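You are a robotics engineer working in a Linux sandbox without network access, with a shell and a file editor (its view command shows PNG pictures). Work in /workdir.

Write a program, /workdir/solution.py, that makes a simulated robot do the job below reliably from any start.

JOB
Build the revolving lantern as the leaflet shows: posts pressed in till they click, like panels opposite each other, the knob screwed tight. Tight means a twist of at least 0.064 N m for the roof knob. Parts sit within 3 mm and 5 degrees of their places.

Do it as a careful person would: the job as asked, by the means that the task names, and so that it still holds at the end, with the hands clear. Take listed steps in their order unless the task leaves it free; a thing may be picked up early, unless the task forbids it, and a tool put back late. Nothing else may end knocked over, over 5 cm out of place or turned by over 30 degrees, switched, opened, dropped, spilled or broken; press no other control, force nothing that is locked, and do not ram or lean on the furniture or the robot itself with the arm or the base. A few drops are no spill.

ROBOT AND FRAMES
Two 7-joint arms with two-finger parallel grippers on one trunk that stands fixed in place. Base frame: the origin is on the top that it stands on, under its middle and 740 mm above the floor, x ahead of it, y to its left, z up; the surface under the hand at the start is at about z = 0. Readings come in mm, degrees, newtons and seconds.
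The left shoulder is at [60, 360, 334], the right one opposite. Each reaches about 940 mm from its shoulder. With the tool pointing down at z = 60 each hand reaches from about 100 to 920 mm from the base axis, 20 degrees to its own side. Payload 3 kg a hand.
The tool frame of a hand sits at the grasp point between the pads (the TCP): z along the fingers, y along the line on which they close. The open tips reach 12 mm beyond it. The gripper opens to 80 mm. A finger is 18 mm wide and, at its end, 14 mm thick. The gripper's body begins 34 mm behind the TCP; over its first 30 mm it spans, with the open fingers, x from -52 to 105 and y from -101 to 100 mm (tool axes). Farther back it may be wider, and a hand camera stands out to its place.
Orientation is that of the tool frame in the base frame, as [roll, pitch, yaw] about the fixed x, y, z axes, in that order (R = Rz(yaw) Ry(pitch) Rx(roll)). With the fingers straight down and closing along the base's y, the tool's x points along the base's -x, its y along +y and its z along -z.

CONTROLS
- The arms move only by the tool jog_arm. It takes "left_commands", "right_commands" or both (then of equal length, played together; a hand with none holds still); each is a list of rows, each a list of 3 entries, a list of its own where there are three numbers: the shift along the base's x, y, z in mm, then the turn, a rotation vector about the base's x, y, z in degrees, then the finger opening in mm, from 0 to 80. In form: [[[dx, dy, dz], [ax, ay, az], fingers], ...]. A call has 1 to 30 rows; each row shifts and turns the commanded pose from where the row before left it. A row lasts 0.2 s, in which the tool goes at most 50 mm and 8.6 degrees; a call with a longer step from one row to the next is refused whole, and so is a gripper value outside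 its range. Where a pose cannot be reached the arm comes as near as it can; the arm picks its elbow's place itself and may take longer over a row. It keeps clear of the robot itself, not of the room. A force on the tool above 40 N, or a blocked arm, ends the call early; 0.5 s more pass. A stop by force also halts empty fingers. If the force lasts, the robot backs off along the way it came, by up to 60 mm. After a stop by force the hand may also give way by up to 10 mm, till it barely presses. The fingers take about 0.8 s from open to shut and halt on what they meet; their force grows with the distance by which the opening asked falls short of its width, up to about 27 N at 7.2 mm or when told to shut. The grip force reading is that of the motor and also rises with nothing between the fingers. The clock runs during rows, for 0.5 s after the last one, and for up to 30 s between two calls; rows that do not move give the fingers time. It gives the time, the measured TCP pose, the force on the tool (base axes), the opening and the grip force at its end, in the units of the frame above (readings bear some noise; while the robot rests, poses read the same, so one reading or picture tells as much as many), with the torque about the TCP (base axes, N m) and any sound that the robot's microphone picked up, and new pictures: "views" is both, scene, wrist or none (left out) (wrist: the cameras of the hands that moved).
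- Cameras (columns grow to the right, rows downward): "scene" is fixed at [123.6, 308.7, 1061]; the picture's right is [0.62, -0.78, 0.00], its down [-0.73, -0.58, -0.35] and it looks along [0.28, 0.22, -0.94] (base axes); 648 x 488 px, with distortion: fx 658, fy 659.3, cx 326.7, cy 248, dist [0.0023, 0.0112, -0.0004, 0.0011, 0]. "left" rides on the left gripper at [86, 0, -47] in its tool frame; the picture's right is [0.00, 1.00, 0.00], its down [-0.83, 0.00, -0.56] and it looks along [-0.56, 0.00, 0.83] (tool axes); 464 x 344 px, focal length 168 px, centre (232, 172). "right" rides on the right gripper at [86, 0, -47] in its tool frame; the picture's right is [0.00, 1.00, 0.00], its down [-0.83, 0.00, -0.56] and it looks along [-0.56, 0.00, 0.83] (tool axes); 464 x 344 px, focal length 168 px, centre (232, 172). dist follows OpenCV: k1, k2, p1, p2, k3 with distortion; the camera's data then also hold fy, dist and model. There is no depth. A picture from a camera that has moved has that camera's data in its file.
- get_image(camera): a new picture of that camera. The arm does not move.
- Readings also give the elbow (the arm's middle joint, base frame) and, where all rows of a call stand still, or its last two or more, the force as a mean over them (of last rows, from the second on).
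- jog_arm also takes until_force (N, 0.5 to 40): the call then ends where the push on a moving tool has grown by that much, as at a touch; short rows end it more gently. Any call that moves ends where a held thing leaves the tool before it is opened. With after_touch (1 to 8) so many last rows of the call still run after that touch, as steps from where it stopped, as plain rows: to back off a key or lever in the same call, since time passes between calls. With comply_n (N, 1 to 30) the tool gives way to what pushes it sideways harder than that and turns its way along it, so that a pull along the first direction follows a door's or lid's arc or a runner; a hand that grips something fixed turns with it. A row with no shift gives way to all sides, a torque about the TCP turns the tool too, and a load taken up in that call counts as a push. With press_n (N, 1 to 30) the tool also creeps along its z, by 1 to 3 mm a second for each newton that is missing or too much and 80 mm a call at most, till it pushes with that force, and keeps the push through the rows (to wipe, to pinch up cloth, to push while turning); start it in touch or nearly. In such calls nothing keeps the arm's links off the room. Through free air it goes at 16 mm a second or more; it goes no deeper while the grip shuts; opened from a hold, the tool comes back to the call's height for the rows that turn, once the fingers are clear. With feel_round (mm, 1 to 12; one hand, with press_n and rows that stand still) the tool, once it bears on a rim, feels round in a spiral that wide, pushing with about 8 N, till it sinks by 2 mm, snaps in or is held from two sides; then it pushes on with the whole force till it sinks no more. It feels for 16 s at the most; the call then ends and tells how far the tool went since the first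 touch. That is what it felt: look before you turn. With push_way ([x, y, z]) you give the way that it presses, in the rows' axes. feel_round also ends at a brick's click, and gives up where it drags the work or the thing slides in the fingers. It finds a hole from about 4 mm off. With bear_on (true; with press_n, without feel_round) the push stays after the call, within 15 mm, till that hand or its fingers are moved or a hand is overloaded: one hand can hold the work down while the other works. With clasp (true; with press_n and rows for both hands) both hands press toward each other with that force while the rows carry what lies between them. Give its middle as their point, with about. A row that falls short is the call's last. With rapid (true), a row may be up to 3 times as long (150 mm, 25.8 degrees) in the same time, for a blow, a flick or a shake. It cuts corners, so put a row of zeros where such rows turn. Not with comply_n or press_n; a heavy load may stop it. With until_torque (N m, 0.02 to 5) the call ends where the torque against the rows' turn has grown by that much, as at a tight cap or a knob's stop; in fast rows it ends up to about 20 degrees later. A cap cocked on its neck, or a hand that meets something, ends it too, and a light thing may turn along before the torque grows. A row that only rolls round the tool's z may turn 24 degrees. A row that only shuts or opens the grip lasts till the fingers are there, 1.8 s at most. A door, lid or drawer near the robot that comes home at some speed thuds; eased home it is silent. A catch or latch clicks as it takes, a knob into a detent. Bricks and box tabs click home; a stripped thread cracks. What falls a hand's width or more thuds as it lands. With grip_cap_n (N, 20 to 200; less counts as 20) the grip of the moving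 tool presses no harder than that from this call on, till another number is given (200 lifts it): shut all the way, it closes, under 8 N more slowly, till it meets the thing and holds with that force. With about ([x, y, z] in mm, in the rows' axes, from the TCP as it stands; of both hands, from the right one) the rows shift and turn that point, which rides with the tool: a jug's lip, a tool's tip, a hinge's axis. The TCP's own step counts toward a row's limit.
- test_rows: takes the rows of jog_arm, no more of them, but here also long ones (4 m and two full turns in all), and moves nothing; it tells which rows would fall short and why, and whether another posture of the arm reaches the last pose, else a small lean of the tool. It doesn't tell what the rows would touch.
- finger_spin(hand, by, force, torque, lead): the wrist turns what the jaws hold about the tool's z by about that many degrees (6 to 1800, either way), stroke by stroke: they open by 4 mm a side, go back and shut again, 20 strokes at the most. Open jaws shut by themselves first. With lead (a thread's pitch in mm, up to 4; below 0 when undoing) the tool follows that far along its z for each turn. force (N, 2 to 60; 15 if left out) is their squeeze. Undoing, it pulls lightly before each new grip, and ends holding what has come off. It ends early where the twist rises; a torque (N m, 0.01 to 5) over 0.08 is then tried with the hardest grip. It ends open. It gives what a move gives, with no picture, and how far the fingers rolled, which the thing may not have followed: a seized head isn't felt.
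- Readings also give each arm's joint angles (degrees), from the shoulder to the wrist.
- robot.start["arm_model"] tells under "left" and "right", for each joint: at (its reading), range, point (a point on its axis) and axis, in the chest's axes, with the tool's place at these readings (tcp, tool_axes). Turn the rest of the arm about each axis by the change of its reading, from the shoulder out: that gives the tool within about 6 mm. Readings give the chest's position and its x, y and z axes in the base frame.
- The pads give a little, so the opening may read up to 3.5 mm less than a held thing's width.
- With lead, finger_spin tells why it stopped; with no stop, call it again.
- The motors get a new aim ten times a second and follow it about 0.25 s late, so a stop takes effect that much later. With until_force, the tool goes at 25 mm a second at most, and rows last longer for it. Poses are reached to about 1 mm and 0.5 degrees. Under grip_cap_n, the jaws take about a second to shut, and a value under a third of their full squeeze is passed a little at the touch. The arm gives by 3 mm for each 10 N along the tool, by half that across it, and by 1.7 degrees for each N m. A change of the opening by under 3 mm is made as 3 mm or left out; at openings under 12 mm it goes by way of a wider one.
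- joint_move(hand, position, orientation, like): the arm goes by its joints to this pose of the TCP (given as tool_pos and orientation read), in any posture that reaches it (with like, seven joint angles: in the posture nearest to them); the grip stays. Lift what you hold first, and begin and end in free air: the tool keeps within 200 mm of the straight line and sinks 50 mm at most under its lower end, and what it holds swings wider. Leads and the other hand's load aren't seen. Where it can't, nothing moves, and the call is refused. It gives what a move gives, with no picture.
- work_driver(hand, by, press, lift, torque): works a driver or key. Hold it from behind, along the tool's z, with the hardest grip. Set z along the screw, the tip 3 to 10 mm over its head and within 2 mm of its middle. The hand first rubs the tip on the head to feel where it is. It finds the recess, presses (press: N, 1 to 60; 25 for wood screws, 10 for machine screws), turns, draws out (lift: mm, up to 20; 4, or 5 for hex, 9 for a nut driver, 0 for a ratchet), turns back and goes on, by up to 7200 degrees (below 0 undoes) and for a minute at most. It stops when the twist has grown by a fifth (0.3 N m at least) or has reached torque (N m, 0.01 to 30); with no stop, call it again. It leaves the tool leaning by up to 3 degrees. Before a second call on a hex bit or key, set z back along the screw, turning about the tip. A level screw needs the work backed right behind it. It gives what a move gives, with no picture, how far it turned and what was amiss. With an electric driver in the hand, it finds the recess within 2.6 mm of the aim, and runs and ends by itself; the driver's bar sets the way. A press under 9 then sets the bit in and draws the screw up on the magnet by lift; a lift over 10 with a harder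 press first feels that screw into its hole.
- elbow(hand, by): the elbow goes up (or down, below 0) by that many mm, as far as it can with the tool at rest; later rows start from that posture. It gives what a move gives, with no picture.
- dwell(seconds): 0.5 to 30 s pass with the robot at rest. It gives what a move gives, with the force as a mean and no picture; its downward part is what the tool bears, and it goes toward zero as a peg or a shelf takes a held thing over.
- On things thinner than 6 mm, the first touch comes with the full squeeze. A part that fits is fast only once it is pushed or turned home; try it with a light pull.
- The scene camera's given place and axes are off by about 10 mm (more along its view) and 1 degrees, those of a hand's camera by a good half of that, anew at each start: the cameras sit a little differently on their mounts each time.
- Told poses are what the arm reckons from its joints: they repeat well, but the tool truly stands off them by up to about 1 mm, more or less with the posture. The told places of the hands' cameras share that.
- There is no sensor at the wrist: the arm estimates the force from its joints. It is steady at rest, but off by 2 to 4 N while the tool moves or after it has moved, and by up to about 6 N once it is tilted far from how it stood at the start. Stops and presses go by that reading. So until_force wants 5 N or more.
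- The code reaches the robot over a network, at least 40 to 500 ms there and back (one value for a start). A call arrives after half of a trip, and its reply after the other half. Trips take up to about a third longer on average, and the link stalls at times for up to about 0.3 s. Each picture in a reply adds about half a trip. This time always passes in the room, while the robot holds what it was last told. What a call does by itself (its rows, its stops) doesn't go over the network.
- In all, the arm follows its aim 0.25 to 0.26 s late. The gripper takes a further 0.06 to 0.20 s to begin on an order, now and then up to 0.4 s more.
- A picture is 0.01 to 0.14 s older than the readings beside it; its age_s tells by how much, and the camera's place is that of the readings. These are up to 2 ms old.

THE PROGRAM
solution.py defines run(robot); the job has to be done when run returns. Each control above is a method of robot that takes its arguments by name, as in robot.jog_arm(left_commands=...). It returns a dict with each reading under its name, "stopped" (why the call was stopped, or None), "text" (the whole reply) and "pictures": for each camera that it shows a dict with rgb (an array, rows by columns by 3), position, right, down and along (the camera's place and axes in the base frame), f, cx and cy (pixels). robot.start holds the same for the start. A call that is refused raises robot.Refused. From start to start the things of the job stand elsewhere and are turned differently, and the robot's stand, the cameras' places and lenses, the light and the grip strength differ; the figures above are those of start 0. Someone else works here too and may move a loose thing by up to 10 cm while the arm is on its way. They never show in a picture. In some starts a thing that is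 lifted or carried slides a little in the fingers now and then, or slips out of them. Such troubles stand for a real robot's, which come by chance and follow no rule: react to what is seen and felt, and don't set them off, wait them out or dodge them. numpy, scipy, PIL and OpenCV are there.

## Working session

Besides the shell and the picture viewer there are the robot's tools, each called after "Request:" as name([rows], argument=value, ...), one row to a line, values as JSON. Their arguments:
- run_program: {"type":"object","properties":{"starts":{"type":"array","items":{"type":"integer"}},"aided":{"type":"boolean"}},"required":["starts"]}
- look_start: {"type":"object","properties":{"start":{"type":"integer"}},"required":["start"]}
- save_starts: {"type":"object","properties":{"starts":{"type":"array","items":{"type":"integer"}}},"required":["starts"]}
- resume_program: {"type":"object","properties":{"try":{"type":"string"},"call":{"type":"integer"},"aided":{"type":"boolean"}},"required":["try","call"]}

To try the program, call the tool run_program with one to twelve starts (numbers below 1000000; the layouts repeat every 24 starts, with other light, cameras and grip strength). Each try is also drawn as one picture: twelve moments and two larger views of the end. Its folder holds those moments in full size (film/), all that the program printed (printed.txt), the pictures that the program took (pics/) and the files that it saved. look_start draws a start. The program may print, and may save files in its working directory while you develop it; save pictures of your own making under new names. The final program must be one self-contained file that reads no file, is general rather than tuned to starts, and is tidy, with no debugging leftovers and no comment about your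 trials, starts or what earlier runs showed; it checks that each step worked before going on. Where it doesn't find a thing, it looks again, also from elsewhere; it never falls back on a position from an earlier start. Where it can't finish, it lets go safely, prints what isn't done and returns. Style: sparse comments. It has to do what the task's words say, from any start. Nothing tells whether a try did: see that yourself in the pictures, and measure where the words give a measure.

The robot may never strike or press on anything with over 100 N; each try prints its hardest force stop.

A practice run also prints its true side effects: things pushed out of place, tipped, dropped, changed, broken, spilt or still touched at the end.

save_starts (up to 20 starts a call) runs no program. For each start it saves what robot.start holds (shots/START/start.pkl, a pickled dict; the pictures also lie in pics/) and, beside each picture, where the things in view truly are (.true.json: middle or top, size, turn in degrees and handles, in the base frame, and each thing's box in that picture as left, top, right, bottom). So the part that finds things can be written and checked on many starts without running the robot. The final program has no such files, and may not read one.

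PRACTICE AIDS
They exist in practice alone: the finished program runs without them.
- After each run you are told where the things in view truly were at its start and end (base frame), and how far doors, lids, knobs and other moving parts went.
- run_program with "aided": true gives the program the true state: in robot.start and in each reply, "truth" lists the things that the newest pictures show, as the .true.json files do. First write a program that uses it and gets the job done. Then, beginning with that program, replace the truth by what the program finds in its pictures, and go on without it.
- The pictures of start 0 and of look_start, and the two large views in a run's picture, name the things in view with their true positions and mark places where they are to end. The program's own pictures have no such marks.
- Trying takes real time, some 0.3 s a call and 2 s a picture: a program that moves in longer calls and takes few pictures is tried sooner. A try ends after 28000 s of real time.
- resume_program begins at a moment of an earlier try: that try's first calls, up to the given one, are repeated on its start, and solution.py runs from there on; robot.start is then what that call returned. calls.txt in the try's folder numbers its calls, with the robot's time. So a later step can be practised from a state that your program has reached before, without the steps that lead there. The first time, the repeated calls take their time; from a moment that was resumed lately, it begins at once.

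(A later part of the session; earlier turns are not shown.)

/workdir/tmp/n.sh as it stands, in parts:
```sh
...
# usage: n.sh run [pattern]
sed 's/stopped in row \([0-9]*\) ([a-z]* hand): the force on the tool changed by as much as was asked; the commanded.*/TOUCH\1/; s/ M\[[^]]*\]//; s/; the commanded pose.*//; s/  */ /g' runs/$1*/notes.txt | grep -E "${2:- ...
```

```bash
cd /workdir; cat tmp/n.sh; grep -v -E "^(posture|  no)" runs/037_start3/notes.txt | sed 's/ M\[[^]]*\]//; s/; the commanded pose.*//; s/  */ /g' | cut -c1-170 | sed -n 20,150p
```

```text
#!/bin/bash
# usage: n.sh run [pattern]
sed 's/stopped in row \([0-9]*\) ([a-z]* hand): the force on the tool changed by as much as was asked; the commanded.*/TOUCH\1/; s/ M\[[^]]*\]//; s/; the commanded pose.*//; s/  */ /g' runs/$1*/notes.txt | grep -E "${2:-.}" | cut -c1-${3:-170}
#3 align [-2.83 -5.61 -9.62 0.43 0.12 0.43 2.7 -2.96 -9.59 -0.04 -0.08 -0.18 -0.11 0.28 0.47 -0.91 0.94 0.09 -0.96 0.96 0.18] 0.94
stock base [[0.92, 0.9, 0.0]]
stock frame [[0.94, 0.94, 0.0]]
stock roof [[0.91, 0.93, 0.0]]
stock rack [[0.75, 0.79, 0.0], [0.75, 0.79, 0.0]]
stock stand [[0.64, 0.74, 0.0], [0.64, 0.74, 0.0]]
stock drum [[0.77, 0.71, 0.0]]
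stock lamp [[0.84, 0.83, 0.0]]
stock knob [[0.75, 0.69, 92.0], [0.75, 0.69, 92.0]]
#4 align [-2.83 -5.61 -9.62 0.43 0.12 0.43 2.7 -2.96 -9.6 -0.04 -0.08 -0.18 -0. -0. 0. -0.16 0.11 -0. -0.07 0.09 -0.08] 0.94
== left 18.08 tilt 47 yaw -140 [0. 0.] 
#5 refit lamp [ 0.67 -0.41 0.04 0. -0. -0. ] 0.93
#6 refit lamp [-0.23 -0.12 0.18 -0. 0. -0.01] 0.96
down [-0.85 -0.81 -0.19] l t167 [169.1 439.5 23.5] F[ 0.5 -0.3 -0.8] gap 51.8/0 
shut l t169 [169.1 439.5 23.5] F[ 0.7 -0.6 -0.9] gap 34.7/30 
== left 7.35 tilt 47 yaw 52 [0. 0.] 
#7 held lamp 0.93 1.81 1.92
 err lamp [-0.1 0.7 0.4] tilt 0 0.1
#8 lantern [-0.6 0.08 -0.15 0. 0. -0.04] 0.99
#9 held lamp 0.95 1.86 1.98
 err lamp [-0.8 1.4 0.7] tilt 0 0.2
#10 lantern [-0.33 0.45 -0.25 0. 0. -0.01] 0.97
off [-0.47 0.32 0.34] [ 0.15 -0.09 -0.04]
#11 held lamp 0.95 1.89 1.96
 err lamp [-0.9 0.1 1. ] tilt 0 0.1
#12 lantern [ 0.1 -0.31 -0.26 0. 0. -0.01] 0.94
off [ 0.64 -0.37 0.61] [ 0.09 -0.1 0.01]
in 14.92 l t186 [236.4 -18.2 36.8] F[-1.4 -0.7 2.3] gap 34.7/31 stopped in row 5 (left hand): the force on the tool changed by as much as was asked
 truth lantern base [241.0, -12.0, 11.0] -99.00 0 [0.0, 22.0]
 truth round lamp [242.0, -12.0, 26.0] 147.00 0 [14.0, 38.0]
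#13 lantern [ 0.16 0.13 -0.1 0. 0. 0.01] 0.99
#14 refit lamp [ 0.62 -0.32 0.18 -0. 0. -0. ] 1.00
seat lamp 1.00 [-0.54 0.43 0.18] [ 0. -0. -0.]
UNWOUND left 2.43 [ 63. -14. 2. 126. 1. 79. -1.] l t194 [245.6 -39.4 379.9] F[-2. -0.6 -0.9] gap 48.7/0 
== right 7.35 tilt 12 yaw -19 [ 0.35 -0.83] 
#15 refit spindle [-1.44 0.42 -0.13 0.34 0.68 -0. ] 0.91
#16 refit spindle [ 0.08 -0.22 -0.2 -0.19 -0.05 0.01] 0.92
down [-0.24 -0.53 0.32] r t230 [239.4 353.6 107.5] F[ 0.9 -2.1 -0.5] gap 25.8/0 
shut r t232 [239.4 353.6 107.6] F[ 1. -2.2 -0.4] gap 2.8/30 
== right 0.00 tilt 12 yaw -48 [0. 0.] 
#17 held spindle 0.86 1.61 1.77
 err spindle [ 1. -0.3 -0.6] tilt 1 0.6
#18 lantern [ 0.58 -0.72 0.16 -0. 0.01 0.07] 0.93
#19 held spindle 0.90 1.70 1.66
 err spindle [ 1. 0.4 -0.5] tilt 1 0.1
#20 lantern [ 0.17 -0.1 -0.06 0. 0. 0.03] 0.96
off [-0.54 0.16 -0.24] [ 0.09 0. -0.4 ]
#21 held spindle 0.90 1.63 1.73
 err spindle [ 0.7 -0.1 -0.9] tilt 1 0.2
#22 lantern [-0.13 -0.1 -0.05 0. 0. -0.01] 0.95
off [0.5 0.24 0.31] [ 0.16 -0.04 0.12]
in 19.46 r t247 [242.8 -12.4 123.8] F[ 1.5 -0.3 1.1] gap 3.1/30 stopped in row 6 (right hand): the force on the tool changed by as much as was asked
 truth lantern base [241.0, -12.0, 11.0] -99.00 0 [0.0, 22.0]
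 truth brass spindle [242.0, -13.0, 72.0] -123.00 0 [20.0, 124.0]
#23 lantern [ 0.05 -0.03 -0.04 -0. 0. 0. ] 0.95
#24 leaning spindle [-0.44 -0.11 0.1 0.67 0.49 0. ] 0.90
seat spindle 0.90 [-0.45 -0.25 0.1 ] [0.36 0.75 0. ]
#25 leaning spindle [-0.44 -0.11 0.1 0.67 0.49 0. ] 0.90
 truth lantern base [241.0, -12.0, 11.0] -99.00 0 [0.0, 22.0]
 truth brass spindle [242.0, -13.0, 72.0] -123.00 0 [20.0, 124.0]
== right 2.35 tilt 0 yaw 180 [0. 0.] 
#26 refit drum [ 0.22 -0.07 0.15 0. 0.01 -0. ] 0.80
#27 refit drum [-0.35 0.05 -0.01 0. 0. -0.01] 0.82
down [-0.46 -0.37 -0.17] r t264 [413.1 23.7 39.3] F[-0.1 -1.6 2.1] gap 75.9/0 
shut r t265 [413. 23.7 39.3] F[-0.1 -1.5 2.2] gap 54.9/14 
== right 0.85 tilt 0 yaw -98 [0. 0.] 
#28 held drum 0.86 1.79 1.78
 err drum [0.8 0.1 0. ] tilt 0 1.1
#29 lantern [-0.13 0.27 -0.08 0. 0. -0.02] 0.91
#30 held drum 0.82 1.71 1.71
 err drum [ 0.9 0. -0.2] tilt 1 0.2
#31 lantern [ 0.31 0.29 0.18 0.01 0. -0.06] 0.91
off [-0.34 0.04 0.61] [0.17 0.03 0.35]
#32 held drum 0.83 1.72 1.72
 err drum [ 0.6 -0.3 -0.3] tilt 1 0.2
#33 lantern [-0.08 -0.03 -0.04 0. -0. 0.06] 0.95
off [-0.54 0.27 -0.23] [ 0.17 -0.01 -0.21]
in 57.73 r t282 [242.3 -11.5 97.1] F[ 1.7 -1.2 2.8] gap 56.0/17 stopped in row 17 (right hand): the force on the tool changed by as much as was asked
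 truth lantern base [241.0, -12.0, 11.0] -99.00 0 [0.0, 22.0]
 truth picture drum [242.0, -13.0, 87.0] -121.00 0 [58.0, 116.0]
#34 lantern [ 0.04 -0.13 0.01 0.01 -0. -0. ] 0.90
#35 leaning drum [ 0.25 -0.07 -0.03 0.96 0.29 -0. ] 0.81
seat drum 0.81 [-0.49 -0.48 -0.03] [ 0.43 -0.9 -0. ]
== right 1.10 tilt 0 yaw 1 [0. 0.] 
#36 refit post [ 0.44 -0.47 0.09 -0.19 -0.24 0.79] 0.86
#37 refit post [ 0.17 -0.1 0.01 -0.12 -0.12 -0.25] 0.83
down [-0.15 -0.58 -0. ] r t304 [283.3 354.9 114.1] F[-0.1 -0.9 1.4] gap 36.1/0 
shut r t305 [283.4 354.9 114.2] F[ 0.2 -0.9 1.5] gap 17.9/30 
== right 0.25 tilt 0 yaw -99 [0. 0.] 
#38 held post 0.90 1.82 1.84
 err post [0.6 0.5 0.5] tilt 1 0.6
#39 lantern [0.04 0.39 0.14 0.01 0. 0.03] 0.99
#40 held post 0.89 1.74 1.74
 err post [-0.3 0.7 -0.3] tilt 0 0.0
#41 lantern [-0.13 -0.46 0.05 0. -0. 0.01] 0.98
off [ 0.16 -0.34 0.2 ] [ 0. -0. -0.1]
#42 held post 0.88 1.75 1.76
 err post [-0.1 0.8 0.6] tilt 0 0.0
#43 lantern [ 0.24 -0.04 0.12 0. 0. 0.01] 0.97
off [-0.16 -0.37 0.01] [ 0.04 0.01 -0.15]
in 10.43 r t322 [196.2 50.2 118.7] F[ 3. -1.5 2.3] gap 17.9/30 stopped in row 6 (right hand): the force on the tool changed by as much as was asked
press 10.34 r t325 [196.6 50.6 118.6] F[ 0.6 -2. 13.2] gap 17.9/30 
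eased 11.63 r t326 [195.6 49.5 119.9] F[ 0.9 -2.1 0.8] gap 17.9/30 
press 9.14 r t328 [195.9 50.9 117.4] F[-0.8 -3.8 21.4] gap 17.9/30 heard: snap
eased 10.33 r t329 [196.1 49.2 118.6] F[ 0.7 -1.9 -2.4] gap 17.9/30 
 truth lantern base [241.0, -12.0, 11.0] -98.00 0 [0.0, 22.0]
 truth grooved post [196.0, 49.0, 78.0] 172.00 0 [9.0, 146.0]
#44 lantern [-0.37 -0.59 0.03 -0.01 0.02 0.04] 0.92
#45 refit post [-0.02 0.18 -0.14 0. 0.09 -0.45] 0.91
seat post 0.91 [-0.18 -0.05 -0.14] [-0.09 -0.01 -0.45]
UNWOUND right 1.70 [ 70. -14. 1. 126. 0. 79. 0.] r t340 [198.5 57.8 379.4] F[1.2 1.8 0.6] gap 31.9/0 
== right 0.50 tilt 0 yaw 1 [0. 0.] 
#46 refit post [ 0.23 -0.1 -0.09 -0.01 -0.15 0.01] 0.85
#47 refit post [ 0.13 -0.1 -0.14 -0.12 -0.11 -0.12] 0.85
down [ 0.29 -0.39 -0.13] r t356 [328.7 355.6 113.9] F[ 1.9 -2.5 1.7] gap 36.1/0 
shut r t357 [328.6 355.6 113.9] F[ 1.9 -2.5 1.5] gap 17.9/30 
== right 0.25 tilt 0 yaw -8 [0. 0.] 
#48 held post 0.87 1.80 1.80
 err post [0.2 0.6 0.6] tilt 0 0.4
#49 lantern [-0.07 -0. 0.22 -0. -0. -0.2 ] 0.83
#50 held post 0.86 1.59 1.59
 err post [ 0.4 -0.2 -0.4] tilt 0 0.3
#51 lantern [ 0.13 -0.06 0.28 -0.01 -0. 0.09] 0.77
off [ 0. -0.43 -0.17] [-0.3 -0.16 -0.34]
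#52 held post 0.86 1.64 1.64
 err post [ 0.4 -0.4 -0.5] tilt 0 0.2
#53 lantern [-0.25 0. 0.14 -0.02 -0. -0.01] 0.75
off [-0.21 -0.23 -0.12] [0.01 0.22 0.24]
in 10.22 r t372 [303.8 33.4 118.2] F[ 1. -1.5 3.5] gap 17.9/30 stopped in row 6 (right hand): the force on the tool changed by as much as was asked
press 8.92 r t374 [303.6 33.6 116.9] F[-2.5 -4.1 16.5] gap 17.9/31 heard: snap
eased 8.92 r t375 [303.4 33.3 116.9] F[ 1.4 -0.1 -1. ] gap 17.9/30 
```

View /workdir/runs/037_start3/film.png

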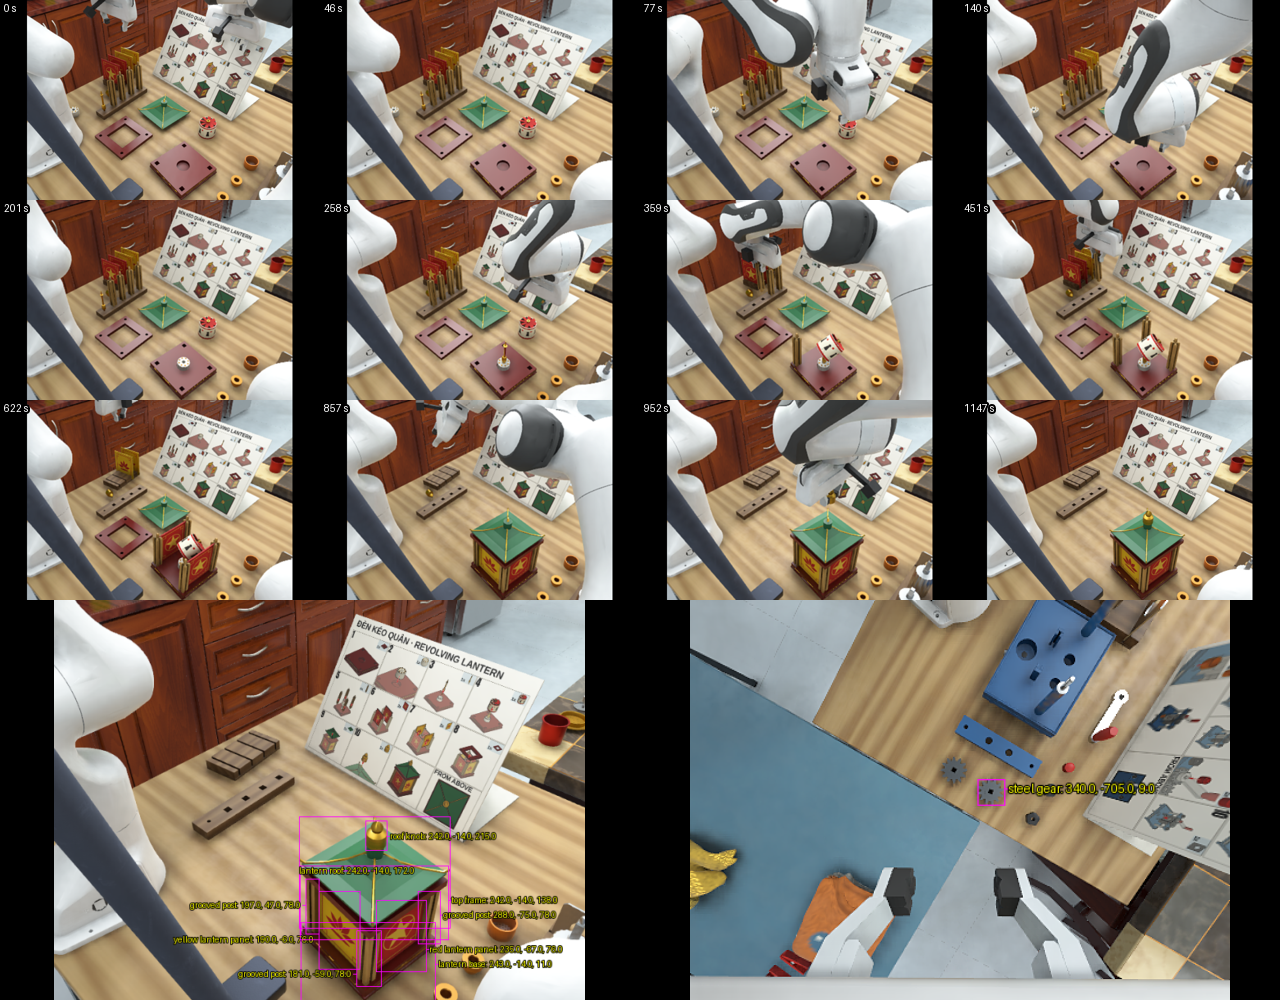

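```bash
cd /workdir; python3 dev/see.py 037_start3 39f,43f,44f,49f 2 640; grep -n "" runs/037_start3/calls.txt | awk -F: '$1>=1' | grep -E " (32[0-9]|33[0-9]|340)\.[0-9]" | cut -c1-260 | head -30; grep -E "leaning|truth picture" runs/037_start3/notes.txt | cut -c1-150
```

```text
211:211 320.2 s jog_arm
212:212 322.4 s jog_arm
213:213 324.6 s jog_arm
214:214 325.8 s jog_arm
215:215 327.9 s jog_arm
216:216 329.3 s jog_arm
217:217 330.4 s jog_arm
218:218 332.0 s jog_arm
219:219 335.2 s jog_arm
220:220 339.9 s joint_move
221:221 340.0 s test_rows
222:222 340.1 s test_rows
223:223 340.2 s test_rows
224:224 340.4 s test_rows
#24 leaning spindle [-0.44 -0.11  0.1   0.67  0.49  0.  ] 0.90
#25 leaning spindle [-0.44 -0.11  0.1   0.67  0.49  0.  ] 0.90
    truth picture drum [242.0, -13.0, 87.0] -121.00 0 [58.0, 116.0]
#35 leaning drum [ 0.25 -0.07 -0.03  0.96  0.29 -0.  ] 0.81
#82 leaning drum [ 0.05  0.12 -0.01  1.62  2.67  0.  ] 0.30
    truth picture drum [256.0, -23.0, 100.0] -120.00 59 [61.0, 139.0]
#84 leaning drum [ 0.27 -0.65 -0.2   2.22  1.88  0.  ] 0.38
    truth picture drum [256.0, -23.0, 100.0] -120.00 59 [61.0, 139.0]
#86 leaning drum [ 0.28 -0.77 -0.23  1.53  2.06  0.  ] 0.38
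    truth picture drum [256.0, -23.0, 100.0] -120.00 59 [61.0, 139.0]
#88 leaning drum [ 0.42 -0.67 -0.2   1.67  1.78  0.  ] 0.40
    truth picture drum [256.0, -23.0, 100.0] -120.00 59 [61.0, 139.0]
#90 leaning drum [-0.16 -0.53 -0.17  0.87  2.6   0.  ] 0.39
    truth picture drum [256.0, -23.0, 100.0] -120.00 59 [61.0, 139.0]
#92 leaning drum [ 0.48 -0.57 -0.24  1.89  1.9   0.  ] 0.41
    truth picture drum [256.0, -23.0, 100.0] -120.00 59 [61.0, 139.0]
#144 leaning drum [ 0.06  0.05 -0.02  0.99 -0.92 -0.  ] 0.55
    truth picture drum [254.0, -26.0, 100.0] -117.00 59 [59.0, 141.0]
#146 leaning drum [ 0.33 -0.21 -0.02 -1.06  2.89 -0.  ] 0.40
    truth picture drum [254.0, -26.0, 100.0] -117.00 59 [59.0, 141.0]
#148 leaning drum [ 0.25 -0.33 -0.28 -0.95  3.3   0.  ] 0.39
    truth picture drum [254.0, -26.0, 100.0] -117.00 59 [59.0, 141.0]
#150 leaning drum [ 0.34 -0.3  -0.14 -0.66  3.15  0.  ] 0.40
    truth picture drum [254.0, -26.0, 100.0] -117.00 59 [59.0, 141.0]
#152 leaning drum [ 0.37 -0.06 -0.15 -0.73  3.06 -0.  ] 0.42
    truth picture drum [254.0, -26.0, 100.0] -117.00 59 [59.0, 141.0]
#154 leaning drum [ 0.42 -0.21 -0.2  -0.77  3.09  0.  ] 0.42
    truth picture drum [254.0, -26.0, 100.0] -117.00 59 [59.0, 141.0]
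```

View /workdir/tmp/a.png

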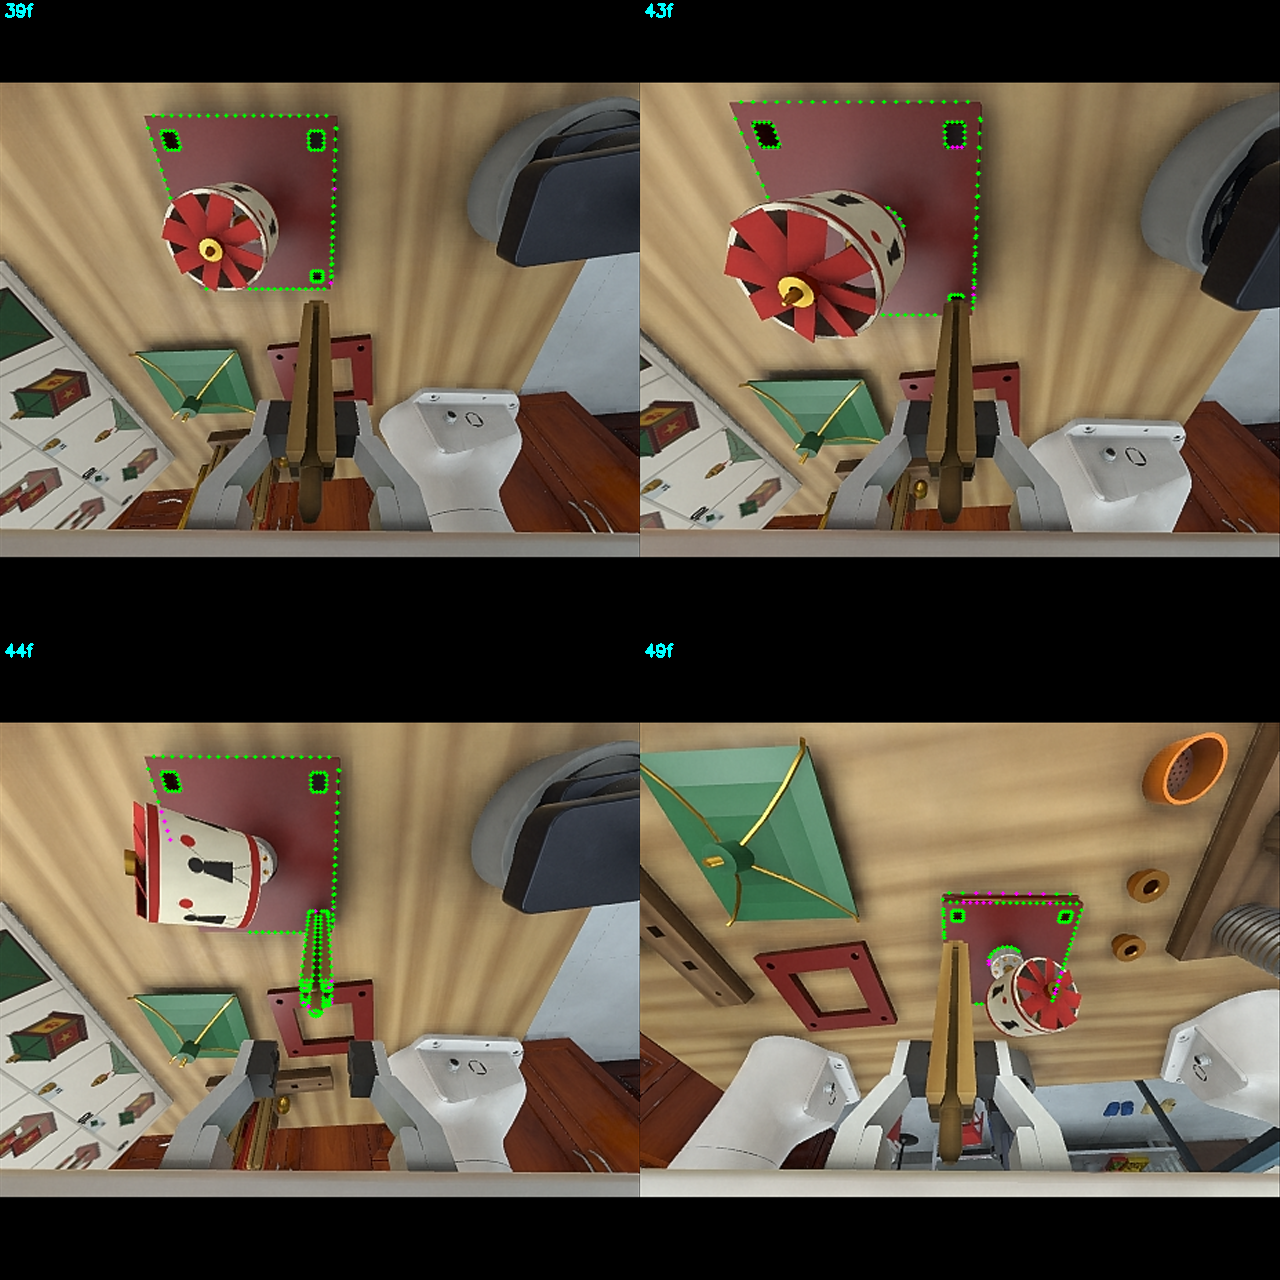

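```bash
cd /workdir; cat > solution.py <<'E'
import numpy as np
def run(robot):
    def show(tag):
        r=robot.get_image(camera='right')
        print(tag,[(t['name'],t['centre'],t['tilt']) for t in r.get('truth',[]) if t['name'] in('picture drum','lantern base','brass spindle')])
    print(robot.start['text'][:900])
    show('after press')
    r=robot.jog_arm(right_commands=[[[0,0,2.88],[0,0,0],0.0]]*3+[[[0,0,0],[0,0,0],0.0]])
    print(r['right_tool_pos'],r['right_wrist_force']); show('after ease')
    r=robot.jog_arm(right_commands=[[[0,0,0],[0,0,0],32.0]]*2)
    print(r['right_tool_pos'],r['right_wrist_force']); show('after open')
E
```

```text
(no output)
```

Request:
resume_program(try="037_start3", call=215, aided=true)

```text
start 3: the program ran to its end; ended at 331 s after 5 calls; force stops 0; side effects: none; picture: runs/038_start3/film.png
truly, at the start (base frame, mm): lantern base middle [241.0, -12.0, 11.0], turned -99.0 degrees; red lantern panel middle [375.0, 475.0, 59.0], turned -82.0 degrees; yellow lantern panel middle [454.0, 486.0, 59.0], turned -82.0 degrees; red lantern panel middle [415.0, 480.0, 59.0], turned -82.0 degrees; yellow lantern panel middle [494.0, 492.0, 59.0], turned -82.0 degrees; round lamp middle [162.0, 435.0, 12.0], turned -45.0 degrees; brass spindle middle [238.0, 353.0, 56.0], turned -89.0 degrees; picture drum middle [413.0, 24.0, 29.0], turned 158.0 degrees; top frame middle [210.0, 216.0, 6.0], turned 0.0 degrees; lantern roof middle [386.0, 194.0, 36.0], turned 174.0 degrees; grooved post middle [418.0, 357.0, 75.0], turned -89.0 degrees; grooved post middle [373.0, 356.0, 75.0], turned -89.0 degrees; grooved post middle [328.0, 355.0, 75.0], turned -89.0 degrees; grooved post middle [283.0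, 354.0, 75.0], turned -89.0 degrees; roof knob middle [319.0, 421.0, 13.0], turned -117.0 degrees; lantern leaflet middle [629.0, 195.0, 133.0], turned -94.0 degrees
truly, at the end (base frame, mm): lantern base middle [241.0, -12.0, 11.0], turned -98.0 degrees; red lantern panel middle [375.0, 475.0, 59.0], turned -82.0 degrees; yellow lantern panel middle [454.0, 486.0, 59.0], turned -82.0 degrees; red lantern panel middle [415.0, 480.0, 59.0], turned -82.0 degrees; yellow lantern panel middle [494.0, 492.0, 59.0], turned -82.0 degrees; round lamp middle [241.0, -13.0, 26.0], turned 146.0 degrees; brass spindle middle [243.0, -15.0, 72.0], turned -124.0 degrees; picture drum middle [248.0, -20.0, 90.0], turned -128.0 degrees; top frame middle [210.0, 216.0, 6.0], turned 0.0 degrees; lantern roof middle [386.0, 194.0, 36.0], turned 174.0 degrees; grooved post middle [418.0, 357.0, 75.0], turned -89.0 degrees; grooved post middle [373.0, 356.0, 75.0], turned -89.0 degrees; grooved post middle [328.0, 355.0, 75.0], turned -89.0 degrees; grooved post middle [195.0, 49.0, 78.0], turned 172.0 degrees; roof knob middle [319.0, 421.0, 13.0], turned -117.0 degrees; bronze bush middle [235.0, -150.0, 11.0], turned -90.0 degrees
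clock: 327.9
left_tool_pos: [-355.0, 600.3, 359.9]
left_orientation: [179.9, -29.9, -30.0]
left_wrist_force: [0.1, -0.9, 0.0]
left_mean force: [0.22, -0.75, 0.2]
left_moment: [-0.17, 0.2, 0.09]
left_finger_gap: 48.7
left_grasp_force: 0.0
left_joint angles: [-93.4, 12.5, -61.2, 103.7, 7.5, 100.2, -7.5]
left_elbow: [-19.1, 461.9, 633.8]
right_tool_pos: [196.2, 50.8, 117.7]
right_orientation: [-180.0, -0.4, -98.2]
right_wrist_force: [-0.8, -3.8, 21.4]
right_mean force: [-1.06, -3.73, 21.0]
right_moment: [0.11, 0.09, -0.17]
right_finger_gap: 17.9
right_grasp_force: 29.7
right_joint angles: [-61.3, -8.0, 135.2, 149.8, 13.2, 25.5, -19.5]
right_elbow: [62.1, -243.1, 639.0]
right joints allow a turn about the tool's z of: [170.0, -190.0]
chest position: [0.1, 0.0, 334.0]
chest axes: [[1.0, 0.0, 0.0001], [0.0, 1.0, 0.0], [-0.0001, 0.0, 1.0]]
heard: snap
after press [('lantern base', [241.0, -12.0, 12.0], 1), ('brass spindle', [243.0, -10.0, 73.0], 3), ('picture drum', [243.0, -9.0, 88.0], 3)]
[196.3, 49.2, 118.8] [0.6, -1.5, -2.4]
after ease [('lantern base', [241.0, -12.0, 12.0], 0), ('brass spindle', [243.0, -11.0, 73.0], 3), ('picture drum', [243.0, -11.0, 88.0], 3)]
[196.0, 49.6, 120.0] [0.4, -2.1, 1.3]
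after open [('lantern base', [241.0, -12.0, 11.0], 0), ('brass spindle', [243.0, -15.0, 72.0], 4), ('picture drum', [248.0, -20.0, 90.0], 46)]
```

```bash
cd /workdir; cat > solution.py <<'E'
import numpy as np
def run(robot):
    def show(tag,r):
        p=robot.get_image(camera='right')
        T={t['name']:t for t in p.get('truth',[])}
        d=T.get('picture drum'); b=T.get('lantern base')
        print(tag,r['right_tool_pos'],r['right_wrist_force'],b and (b['centre'],b['tilt']),d and (d['centre'],d['tilt']))
        return d and d['tilt']>15
    def go(dz,gap,n=1,rest=1,**k): return robot.jog_arm(right_commands=[[[0,0,dz/n],[0,0,0],gap]]*n+[[[0,0,0],[0,0,0],gap]]*rest,**k)
    r=robot.start
    for k in range(8):
        f=r['right_wrist_force'][2]
        r=go(0.3*(f-5),0.0,2); e=r
        r=go(0,32.0)
        if show('ease to 5: %.1f -> %.1f'%(f,e['right_wrist_force'][2]),r): return
        r=go(118-r['right_tool_pos'][2],32.0)
        r=go(0,0.0)
        r=go(0,0.0,1,7,press_n=24,push_way=[0,0,-1])
    for k in range(5):
        f=r['right_wrist_force'][2]
        r=go(0,32.0)
        if show('no ease %.1f'%f,r): return
        r=go(118-r['right_tool_pos'][2],32.0)
        r=go(0,0.0)
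        r=go(0,0.0,1,7,press_n=24,push_way=[0,0,-1])
    for k in range(10):
        f=r['right_wrist_force'][2]
        r=go(0.3*f+2.5,0.0,2); e=r
        r=go(0,32.0)
        if show('over %.1f -> %.1f'%(f,e['right_wrist_force'][2]),r): return
        r=go(118-r['right_tool_pos'][2],32.0)
        r=go(0,0.0)
        r=go(0,0.0,1,7,press_n=24,push_way=[0,0,-1])
E
```

```text
(no output)
```

Request:
resume_program(try="037_start3", call=215, aided=true)

```text
start 3: the program ran to its end; ended at 485 s after 133 calls; force stops 0; side effects: lt post3 is still touched; picture: runs/039_start3/film.png
truly, at the start (base frame, mm): lantern base middle [241.0, -12.0, 11.0], turned -99.0 degrees; red lantern panel middle [375.0, 475.0, 59.0], turned -82.0 degrees; yellow lantern panel middle [454.0, 486.0, 59.0], turned -82.0 degrees; red lantern panel middle [415.0, 480.0, 59.0], turned -82.0 degrees; yellow lantern panel middle [494.0, 492.0, 59.0], turned -82.0 degrees; round lamp middle [162.0, 435.0, 12.0], turned -45.0 degrees; brass spindle middle [238.0, 353.0, 56.0], turned -89.0 degrees; picture drum middle [413.0, 24.0, 29.0], turned 158.0 degrees; top frame middle [210.0, 216.0, 6.0], turned 0.0 degrees; lantern roof middle [386.0, 194.0, 36.0], turned 174.0 degrees; grooved post middle [418.0, 357.0, 75.0], turned -89.0 degrees; grooved post middle [373.0, 356.0, 75.0], turned -89.0 degrees; grooved post middle [328.0, 355.0, 75.0], turned -89.0 degrees; grooved post middle [283.0, 354.0, 75.0], turned -89.0 degrees; roof knob middle [319.0, 421.0, 13.0], turned -117.0 degrees; lantern leaflet middle [629.0, 195.0, 133.0], turned -94.0 degrees
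truly, at the end (base frame, mm): lantern base middle [242.0, -5.0, 12.0], turned -98.0 degrees; red lantern panel middle [375.0, 475.0, 59.0], turned -82.0 degrees; red lantern panel middle [415.0, 480.0, 59.0], turned -82.0 degrees; yellow lantern panel middle [494.0, 492.0, 59.0], turned -82.0 degrees; round lamp middle [242.0, -4.0, 27.0], turned 143.0 degrees; brass spindle middle [242.0, -2.0, 73.0], turned -136.0 degrees; picture drum middle [242.0, -2.0, 88.0], turned -123.0 degrees; top frame middle [210.0, 216.0, 6.0], turned 0.0 degrees; lantern roof middle [386.0, 194.0, 36.0], turned 174.0 degrees; grooved post middle [328.0, 355.0, 75.0], turned -89.0 degrees; grooved post middle [197.0, 57.0, 78.0], turned 172.0 degrees; roof knob middle [319.0, 421.0, 13.0], turned -117.0 degrees; bronze bush middle [235.0, -150.0, 11.0], turned -90.0 degrees; bronze bush middle [305.0, -150.0, 11.0], turned -90.0 degrees; juice strainer middle [390.0, -150.0, 13.0], turned -90.0 degrees; ringed roller middle [255.0, -245.0, 70.0], turned -90.0 degrees
ease to 5: 21.4 -> 8.2 [196.0, 50.5, 117.6] [0.8, -2.6, 1.9] ([241.0, -11.0, 11.0], 0) ([243.0, -10.0, 87.0], 3)
ease to 5: 23.6 -> 6.5 [195.7, 50.3, 116.1] [0.4, -2.0, 0.3] ([241.0, -11.0, 11.0], 0) ([243.0, -9.0, 87.0], 3)
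ease to 5: 23.7 -> 8.0 [196.4, 50.6, 116.7] [0.4, -0.6, 1.8] ([241.0, -10.0, 11.0], 0) ([246.0, -10.0, 87.0], 4)
ease to 5: 23.4 -> 7.7 [196.3, 50.0, 116.6] [0.3, -0.2, -0.4] ([242.0, -9.0, 11.0], 0) ([247.0, -9.0, 87.0], 4)
ease to 5: 21.7 -> 9.9 [195.9, 50.2, 116.3] [3.0, -1.2, -0.7] ([241.0, -9.0, 11.0], 0) ([246.0, -9.0, 87.0], 4)
ease to 5: 23.6 -> 4.1 [196.5, 50.9, 115.1] [2.3, -1.4, 0.8] ([242.0, -7.0, 11.0], 0) ([247.0, -7.0, 87.0], 4)
ease to 5: 24.5 -> 5.6 [195.9, 48.9, 115.5] [1.3, -1.1, 2.3] ([242.0, -7.0, 11.0], 0) ([247.0, -7.0, 87.0], 4)
ease to 5: 24.3 -> 5.5 [196.2, 49.8, 118.0] [0.8, -0.7, 1.0] ([242.0, -7.0, 11.0], 0) ([247.0, -7.0, 87.0], 4)
no ease 26.3 [195.9, 52.0, 117.5] [1.8, 0.0, 0.3] ([241.0, -5.0, 11.0], 0) ([246.0, -6.0, 87.0], 4)
no ease 21.8 [196.3, 50.7, 112.0] [0.7, -1.2, 0.6] ([242.0, -5.0, 11.0], 0) ([247.0, -6.0, 87.0], 4)
no ease 23.6 [196.0, 51.5, 111.9] [2.0, -2.5, 0.8] ([242.0, -4.0, 11.0], 0) ([246.0, -4.0, 87.0], 4)
no ease 22.0 [196.4, 50.8, 112.2] [1.2, -4.1, 0.6] ([242.0, -4.0, 11.0], 0) ([247.0, -4.0, 87.0], 4)
no ease 22.2 [196.4, 50.3, 112.1] [0.9, -3.0, 2.3] ([242.0, -4.0, 11.0], 0) ([247.0, -4.0, 87.0], 4)
over 22.7 -> -2.5 [195.8, 50.0, 115.8] [0.7, -2.0, -0.4] ([242.0, -5.0, 11.0], 0) ([241.0, -5.0, 87.0], 1)
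over 20.6 -> -4.7 [196.4, 49.4, 120.0] [0.5, -2.3, -1.0] ([242.0, -5.0, 11.0], 0) ([244.0, -3.0, 87.0], 4)
over 22.3 -> -3.5 [196.5, 49.5, 121.0] [1.5, -1.6, 0.5] ([242.0, -5.0, 11.0], 0) ([241.0, -6.0, 87.0], 2)
over 22.7 -> -2.6 [196.1, 49.1, 121.6] [0.3, -1.8, 1.6] ([242.0, -6.0, 11.0], 0) ([243.0, -7.0, 87.0], 0)
over 23.9 -> -2.5 [196.1, 49.6, 120.5] [2.0, -2.6, 0.7] ([242.0, -6.0, 11.0], 0) ([247.0, -5.0, 87.0], 4)
over 23.0 -> -4.0 [196.3, 50.0, 121.3] [0.2, -3.6, -0.1] ([242.0, -5.0, 11.0], 0) ([239.0, -5.0, 87.0], 3)
over 24.2 -> -2.4 [196.2, 49.2, 120.9] [2.4, -2.5, 0.1] ([241.0, -6.0, 11.0], 0) ([238.0, -5.0, 87.0], 4)
over 25.6 -> -3.3 [196.5, 49.2, 120.9] [2.0, -2.5, -0.1] ([242.0, -7.0, 11.0], 0) ([238.0, -5.0, 87.0], 4)
over 26.4 -> -4.3 [195.9, 49.5, 122.1] [0.7, -2.6, -0.1] ([241.0, -6.0, 11.0], 0) ([242.0, -5.0, 87.0], 0)
over 24.9 -> -2.6 [196.0, 49.6, 121.9] [2.8, -0.9, 0.2] ([242.0, -5.0, 11.0], 0) ([242.0, -5.0, 87.0], 0)
```

```bash
cd /workdir; sed 's/ M\[[^]]*\]//; s/; the commanded pose.*//; s/  */ /g' runs/037_start46/notes.txt | grep -E "^(posture|==|UNW|JOINT|Setback|shut|in )" | cut -c1-260 | awk '{k=substr($0,1,14); if (k!=p) print; p=k}' | head -40; sed 's/  */ /g' runs/037_start46/notes.txt | grep "^ no" | cut -c1-150 | awk 'NR%40==1' | head -20
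```

```text
posture left 0.06 [ -2. -14. 0. 130. 0. 64. -2.] [ -2. -14. 0. 130. 0. 64. -2.]
posture left 50.79 [-94. 13. -61. 103. 8. 100. -8.] [-150. 7. 0. 104. 0. 100. -0.]
posture right 2.06 [ 29. 5. 5. 108. -0. 66. 34.] [ 34. 5. 0. 109. -0. 66. 34.]
posture left 50.79 [-94. 13. -61. 103. 8. 100. -8.] [-150. 7. 0. 104. 0. 100. -0.]
posture left 7.92 [ 10. -3. 27. 123. 2. 88. -2.] [ 38. -3. 0. 123. 0. 88. -0.]
posture left 0.10 [-15. -7. 0. 127. -0. 88. 0.] [-15. -7. 0. 127. -0. 87. 0.]
posture left 11.85 [-43. -7. -18. 127. -2. 87. 2.] [-62. -7. 0. 127. -0. 87. -0.]
posture left 70.34 [ 39. 21. 34. 136. -46. 20. -124.] [ 75. 17. 0. 138. -17. 14. -145.]
posture left 33.26 [-105. 10. -48. 103. 5. 100. -5.] [-150. 7. 0. 103. -0. 100. 0.]
posture right 21.36 [-27. 8. -35. 103. 3. 100. -3.] [-60. 7. 0. 103. 0. 100. -0.]
posture left 33.26 [-105. 10. -48. 103. 5. 100. -5.] [-150. 7. 0. 103. -0. 100. 0.]
== left 5.80 tilt 42 yaw -120 [0.55 0.71] 
shut l t173 [297.9 305.6 23.8] F[-2.8 1.9 0.5] gap 34.8/40 
== left 0.00 tilt 42 yaw 134 [0. 0.] 
in 16.15 l t191 [ 204. -168.5 38. ] F[-0.6 -0.7 0.4] gap 34.6/40 stopped in row 5 (left hand): the force on the tool changed by as much as was asked
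posture left 52.92 [52. 44. 21. 93. 4. 84. 25.] [69. 42. 0. 92. 16. 86. 16.]
posture right 26.91 [-19. 9. -43. 104. 4. 100. -4.] [-60. 6. 0. 104. -0. 99. -0.]
== right 14.12 tilt 12 yaw -23 [ 0.57 -0.7 ] 
shut r t238 [162.9 233.3 108.2] F[-1.7 0.2 4. ] gap 2.8/39 
== right 6.40 tilt 12 yaw 24 [0. 0.] 
in 19.73 r t252 [ 200.3 -162.5 124.4] F[-0.4 1. 4.3] gap 3.0/40 stopped in row 6 (right hand): the force on the tool changed by as much as was asked
posture right 206.67 [ 9. -52. 52. 172. 47. 68. -187.] [ 52. -37. 0. 176. 7. 52. -157.]
UNWOUND right 3.65 [ 52. -14. 3. 125. 1. 79. -1.] r t263 [314.2 -0.7 379.9] F[-2.4 -1.2 4.2] gap 17.1/0 
posture right 43.13 [ -7. 11. -57. 104. 6. 100. -6.] [-60. 6. 0. 104. -0. 100. 0.]
posture left 51.14 [-93. 13. -62. 104. 8. 100. -8.] [-150. 7. 0. 104. -0. 100. 0.]
== left 2.05 tilt 12 yaw 20 [0. 0.] 
shut l t293 [ 482.1 -170.6 39.7] F[-3.4 1.1 1.1] gap 53.2/10 
== left 0.85 tilt 12 yaw -6 [0. 0.] 
in 57.91 l t310 [ 199.7 -163.9 97.1] F[-2.2 1.1 0.5] gap 53.6/12 stopped in row 17 (left hand): the force on the tool changed by as much as was asked
posture left 76.84 [ 29. 20. 48. 130. -45. 41. -75.] [ 77. 13. 0. 132. -24. 33. -89.]
JOINT MOVE left hand would fall short: row 1 (row 1: the arm would meet the other arm; short by 17.0 mm and 0.0 degrees; another posture of the arm reaches the last pose) l t315 [ 200. -162.7 213.2] F[-1.5 1.1 -0.2] gap 66.7/0 left hand out of reach, approache
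Setback: the left hand has no way to [-356. 600. 420.]
posture left 49.21 [ 24. 12. 54. 130. -33. 44. -84.] [ 77. 7. 0. 131. -20. 40. -93.]
JOINT MOVE left hand would fall short: row 1 (row 1: the arm would meet the other arm; short by 17.0 mm and 0.0 degrees; another posture of the arm reaches the last pose) l t346 [ 200. -162.7 213.4] F[-1.4 1. -0.1] gap 79.8/0 left hand out of reach, approached
Setback: the left hand has no way to [-356. 600. 420.]
posture left 49.21 [ 24. 12. 54. 130. -33. 44. -84.] [ 77. 7. 0. 131. -20. 40. -93.]
JOINT MOVE left hand would fall short: row 1 (row 1: the arm would meet the other arm; short by 17.0 mm and 0.0 degrees; another posture of the arm reaches the last pose) l t376 [ 200. -162.7 213.4] F[-1.4 1.1 -0.1] gap 79.8/0 left hand out of reach, approache
Setback: the left hand has no way to [-356. 600. 420.]
posture left 49.21 [ 24. 12. 54. 130. -33. 44. -84.] [ 77. 7. 0. 131. -20. 40. -93.]
JOINT MOVE left hand would fall short: row 1 (row 1: the arm would meet the other arm; short by 17.0 mm and 0.0 degrees; another posture of the arm reaches the last pose) l t407 [ 200. -162.7 213.4] F[-1.4 1. -0.2] gap 79.8/0 left hand out of reach, approached
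 no right 13.32 tilt 12 yaw -23 [0. 0.] short: row 19 (row 19: the arm would meet the other arm; short by 10.0 mm and 0.0 degrees; no clear posture re
```

View /workdir/runs/037_start46/film.png

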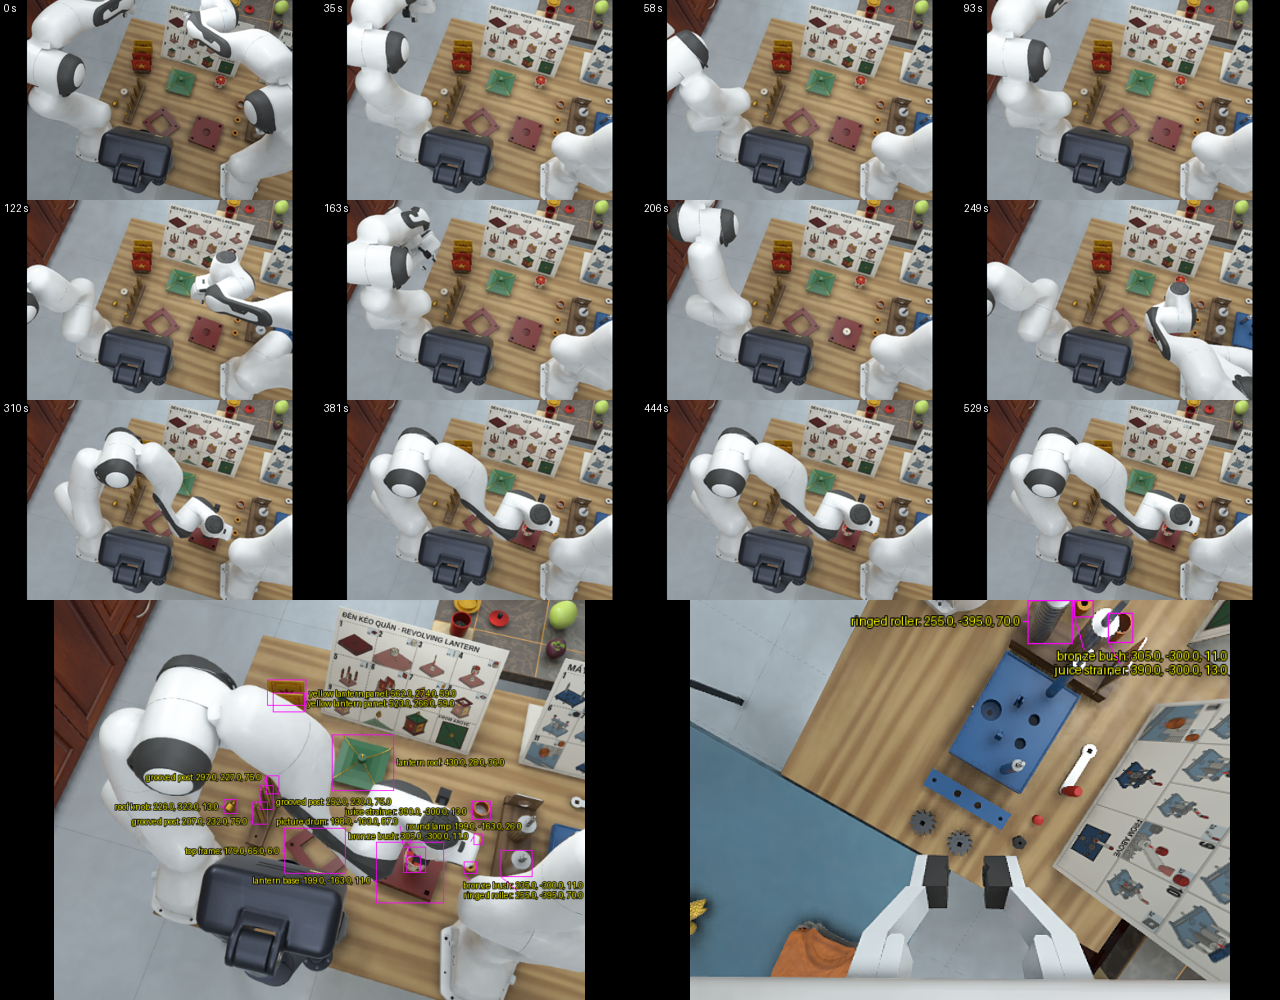

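```bash
cd /workdir; bash tmp/n.sh 037_start40 . 150 | grep -v -E "^(posture| no)" | awk '/LOST panel/{f=1} f' | head -75
```

```text
LOST panel l t685 [428.7 475.1 143.5] F[ 0.3 0.7 -0.2] gap 0.0/22 stopped in row 7 (left hand): the held thing left the tool
Setback: the panel is not in the fingers
search stand [[0.78, 0.64, 0.0], [0.78, 0.64, 0.0], [0.78, 0.64, 0.0]] [409.84 470.73 -0. ]
#103 search panel [[0.69, 0.94, 5.0], [0.69, 0.74, 90.0]] [420.12 474.6 4.86]
 truth yellow lantern panel [424.0, 475.0, 59.0] -82.00 5 [5.0, 113.0]
 truth yellow lantern panel [464.0, 478.0, 59.0] -82.00 5 [5.0, 113.0]
found panel [420.12 474.6 4.86] 5.00
== left 4.10 tilt 5 yaw 98 [0. 0.] 
#104 refit panel [ 1.08 -0.14 0.17 -0.06 -0.56 -0.06] 0.96
#105 refit panel [-0.05 -0.02 0.18 0.03 0.11 -0.1 ] 0.96
down [ 0.01 -0.47 0.64] l t733 [428.6 475.4 105.3] F[-0.1 0.2 2. ] gap 17.6/0 
shut l t735 [428.6 475.4 105.2] F[0. 0.1 2. ] gap 2.9/28 
== left 0.25 tilt 0 yaw 94 [0. 0.] 
#106 held panel 0.64 1.06 1.88
SLID [ 0.13 0.17 13.26] [-0.24 -0.08 -0.57]
 pitch -0.00
 err panel [ 1.6 -0.6 -0.1] tilt 0 0.4
#107 lantern [-0.35 0.71 0.57 -0.02 -0.04 -0.05] 0.78
#108 held panel 0.93 2.09 2.09
 pitch -0.40
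 err panel [ 1.4 -0.6 0.6] tilt 0 0.4
#109 lantern [-0.37 0.05 0.61 -0.01 -0.04 -0.02] 0.81
off [0.2 0.32 0.01] [ 0.35 -0.23 0.39]
#110 held panel 0.88 2.02 2.02
 pitch -0.40
 err panel [ 1.1 -0.3 0.1] tilt 1 0.3
#111 lantern [ 0.4 0.36 0.7 -0.01 -0.06 -0.02] 0.83
off [ 0.1 -0.92 0.4 ] [-0.27 -0.09 -0.09]
in 22.60 l t757 [295.3 -7.6 136.1] F[0.6 1.3 0.6] gap 2.2/28 TOUCH26
 truth lantern base [240.0, -10.0, 11.0] -177.00 0 [0.0, 22.0]
 truth red lantern panel [238.0, 44.0, 76.0] -177.00 0 [22.0, 130.0]
 truth yellow lantern panel [294.0, -6.0, 76.0] -87.00 0 [22.0, 130.0]
 truth red lantern panel [243.0, -64.0, 76.0] -177.00 0 [22.0, 130.0]
#112 lantern [-0.21 0.07 0.8 -0.02 -0.05 0.03] 0.85
#113 refit panel [ 0.27 0.14 -0. -0.58 -0.65 0.24] 0.82
seat panel 0.82 [-0.13 0.28 -0. ] [ 0.62 -0.62 0.24]
== left 3.25 tilt 0 yaw 98 [0. 0.] 
#114 refit panel [-7.94 -1.8 0.26 -0.97 4.45 0.43] 0.90
#115 refit panel [-0.42 0.33 0.16 0.18 0.18 0.16] 0.88
down [-0.29 0.25 0.76] l t782 [469.3 478.7 105.3] F[1.1 0.2 0. ] gap 18.2/0 
shut l t784 [469.1 478.7 105.4] F[0.4 0. 0.2] gap 2.9/28 
== left 0.25 tilt 1 yaw 93 [0. 0.] 
#116 held panel 0.89 2.13 2.14
 pitch 0.20
 err panel [ 0.6 -0.4 1.2] tilt 0 0.3
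#117 lantern [-0.09 -0.69 0.26 -0.03 0.01 0.04] 0.66
#118 held panel 0.90 2.17 2.17
 pitch -0.00
 err panel [ 1.1 -0.7 0.6] tilt 0 0.0
#119 lantern [ 0.01 0.1 0.46 -0.03 0. -0.02] 0.68
off [ 0.37 -0.23 -0.82] [-0. -0.04 0.17]
#120 held panel 0.87 2.11 2.11
 pitch -0.00
 err panel [1.2 0.1 0.6] tilt 0 0.2
#121 lantern [ 0.03 0.18 0.63 -0.02 -0.02 -0.02] 0.69
off [ 0.7 0.11 -0.07] [ 0.16 -0.07 -0.31]
in 47.65 l t807 [187.3 -13.7 147.8] F[1.4 0.3 2.9] gap 2.9/28 TOUCH21
MISS panel 25.65
#122 held panel 0.84 2.06 2.10
 pitch -0.20
 err panel [ 0.6 -0.1 0.9] tilt 1 0.8
#123 lantern [ 0.24 -0.1 0.63 -0.01 -0.02 -0.01] 0.75
#124 held panel 0.92 2.21 2.21
 pitch -0.40
 err panel [ 0.7 -0.3 0.7] tilt 0 0.2
#125 lantern [-0.1 -0.01 0.46 -0.03 -0.03 -0.04] 0.76
off [ 0.21 -0.74 -0.75] [ 0.09 -0.12 0.2 ]
#126 held panel 0.90 2.18 2.23
 pitch -0.60
 err panel [ 1.3 -0.4 0.4] tilt 0 0.3
#127 lantern [-0.08 0.1 0.41 -0.02 -0.01 0.07] 0.75
off [ 0. 0.5 -0.02] [ 0.05 -0.27 -0.39]
in 46.49 l t821 [187.8 -14.6 146.8] F[0.4 2.4 4.2] gap 2.9/28 TOUCH21
MISS panel 24.49
#128 held panel 0.92 2.22 2.22
```

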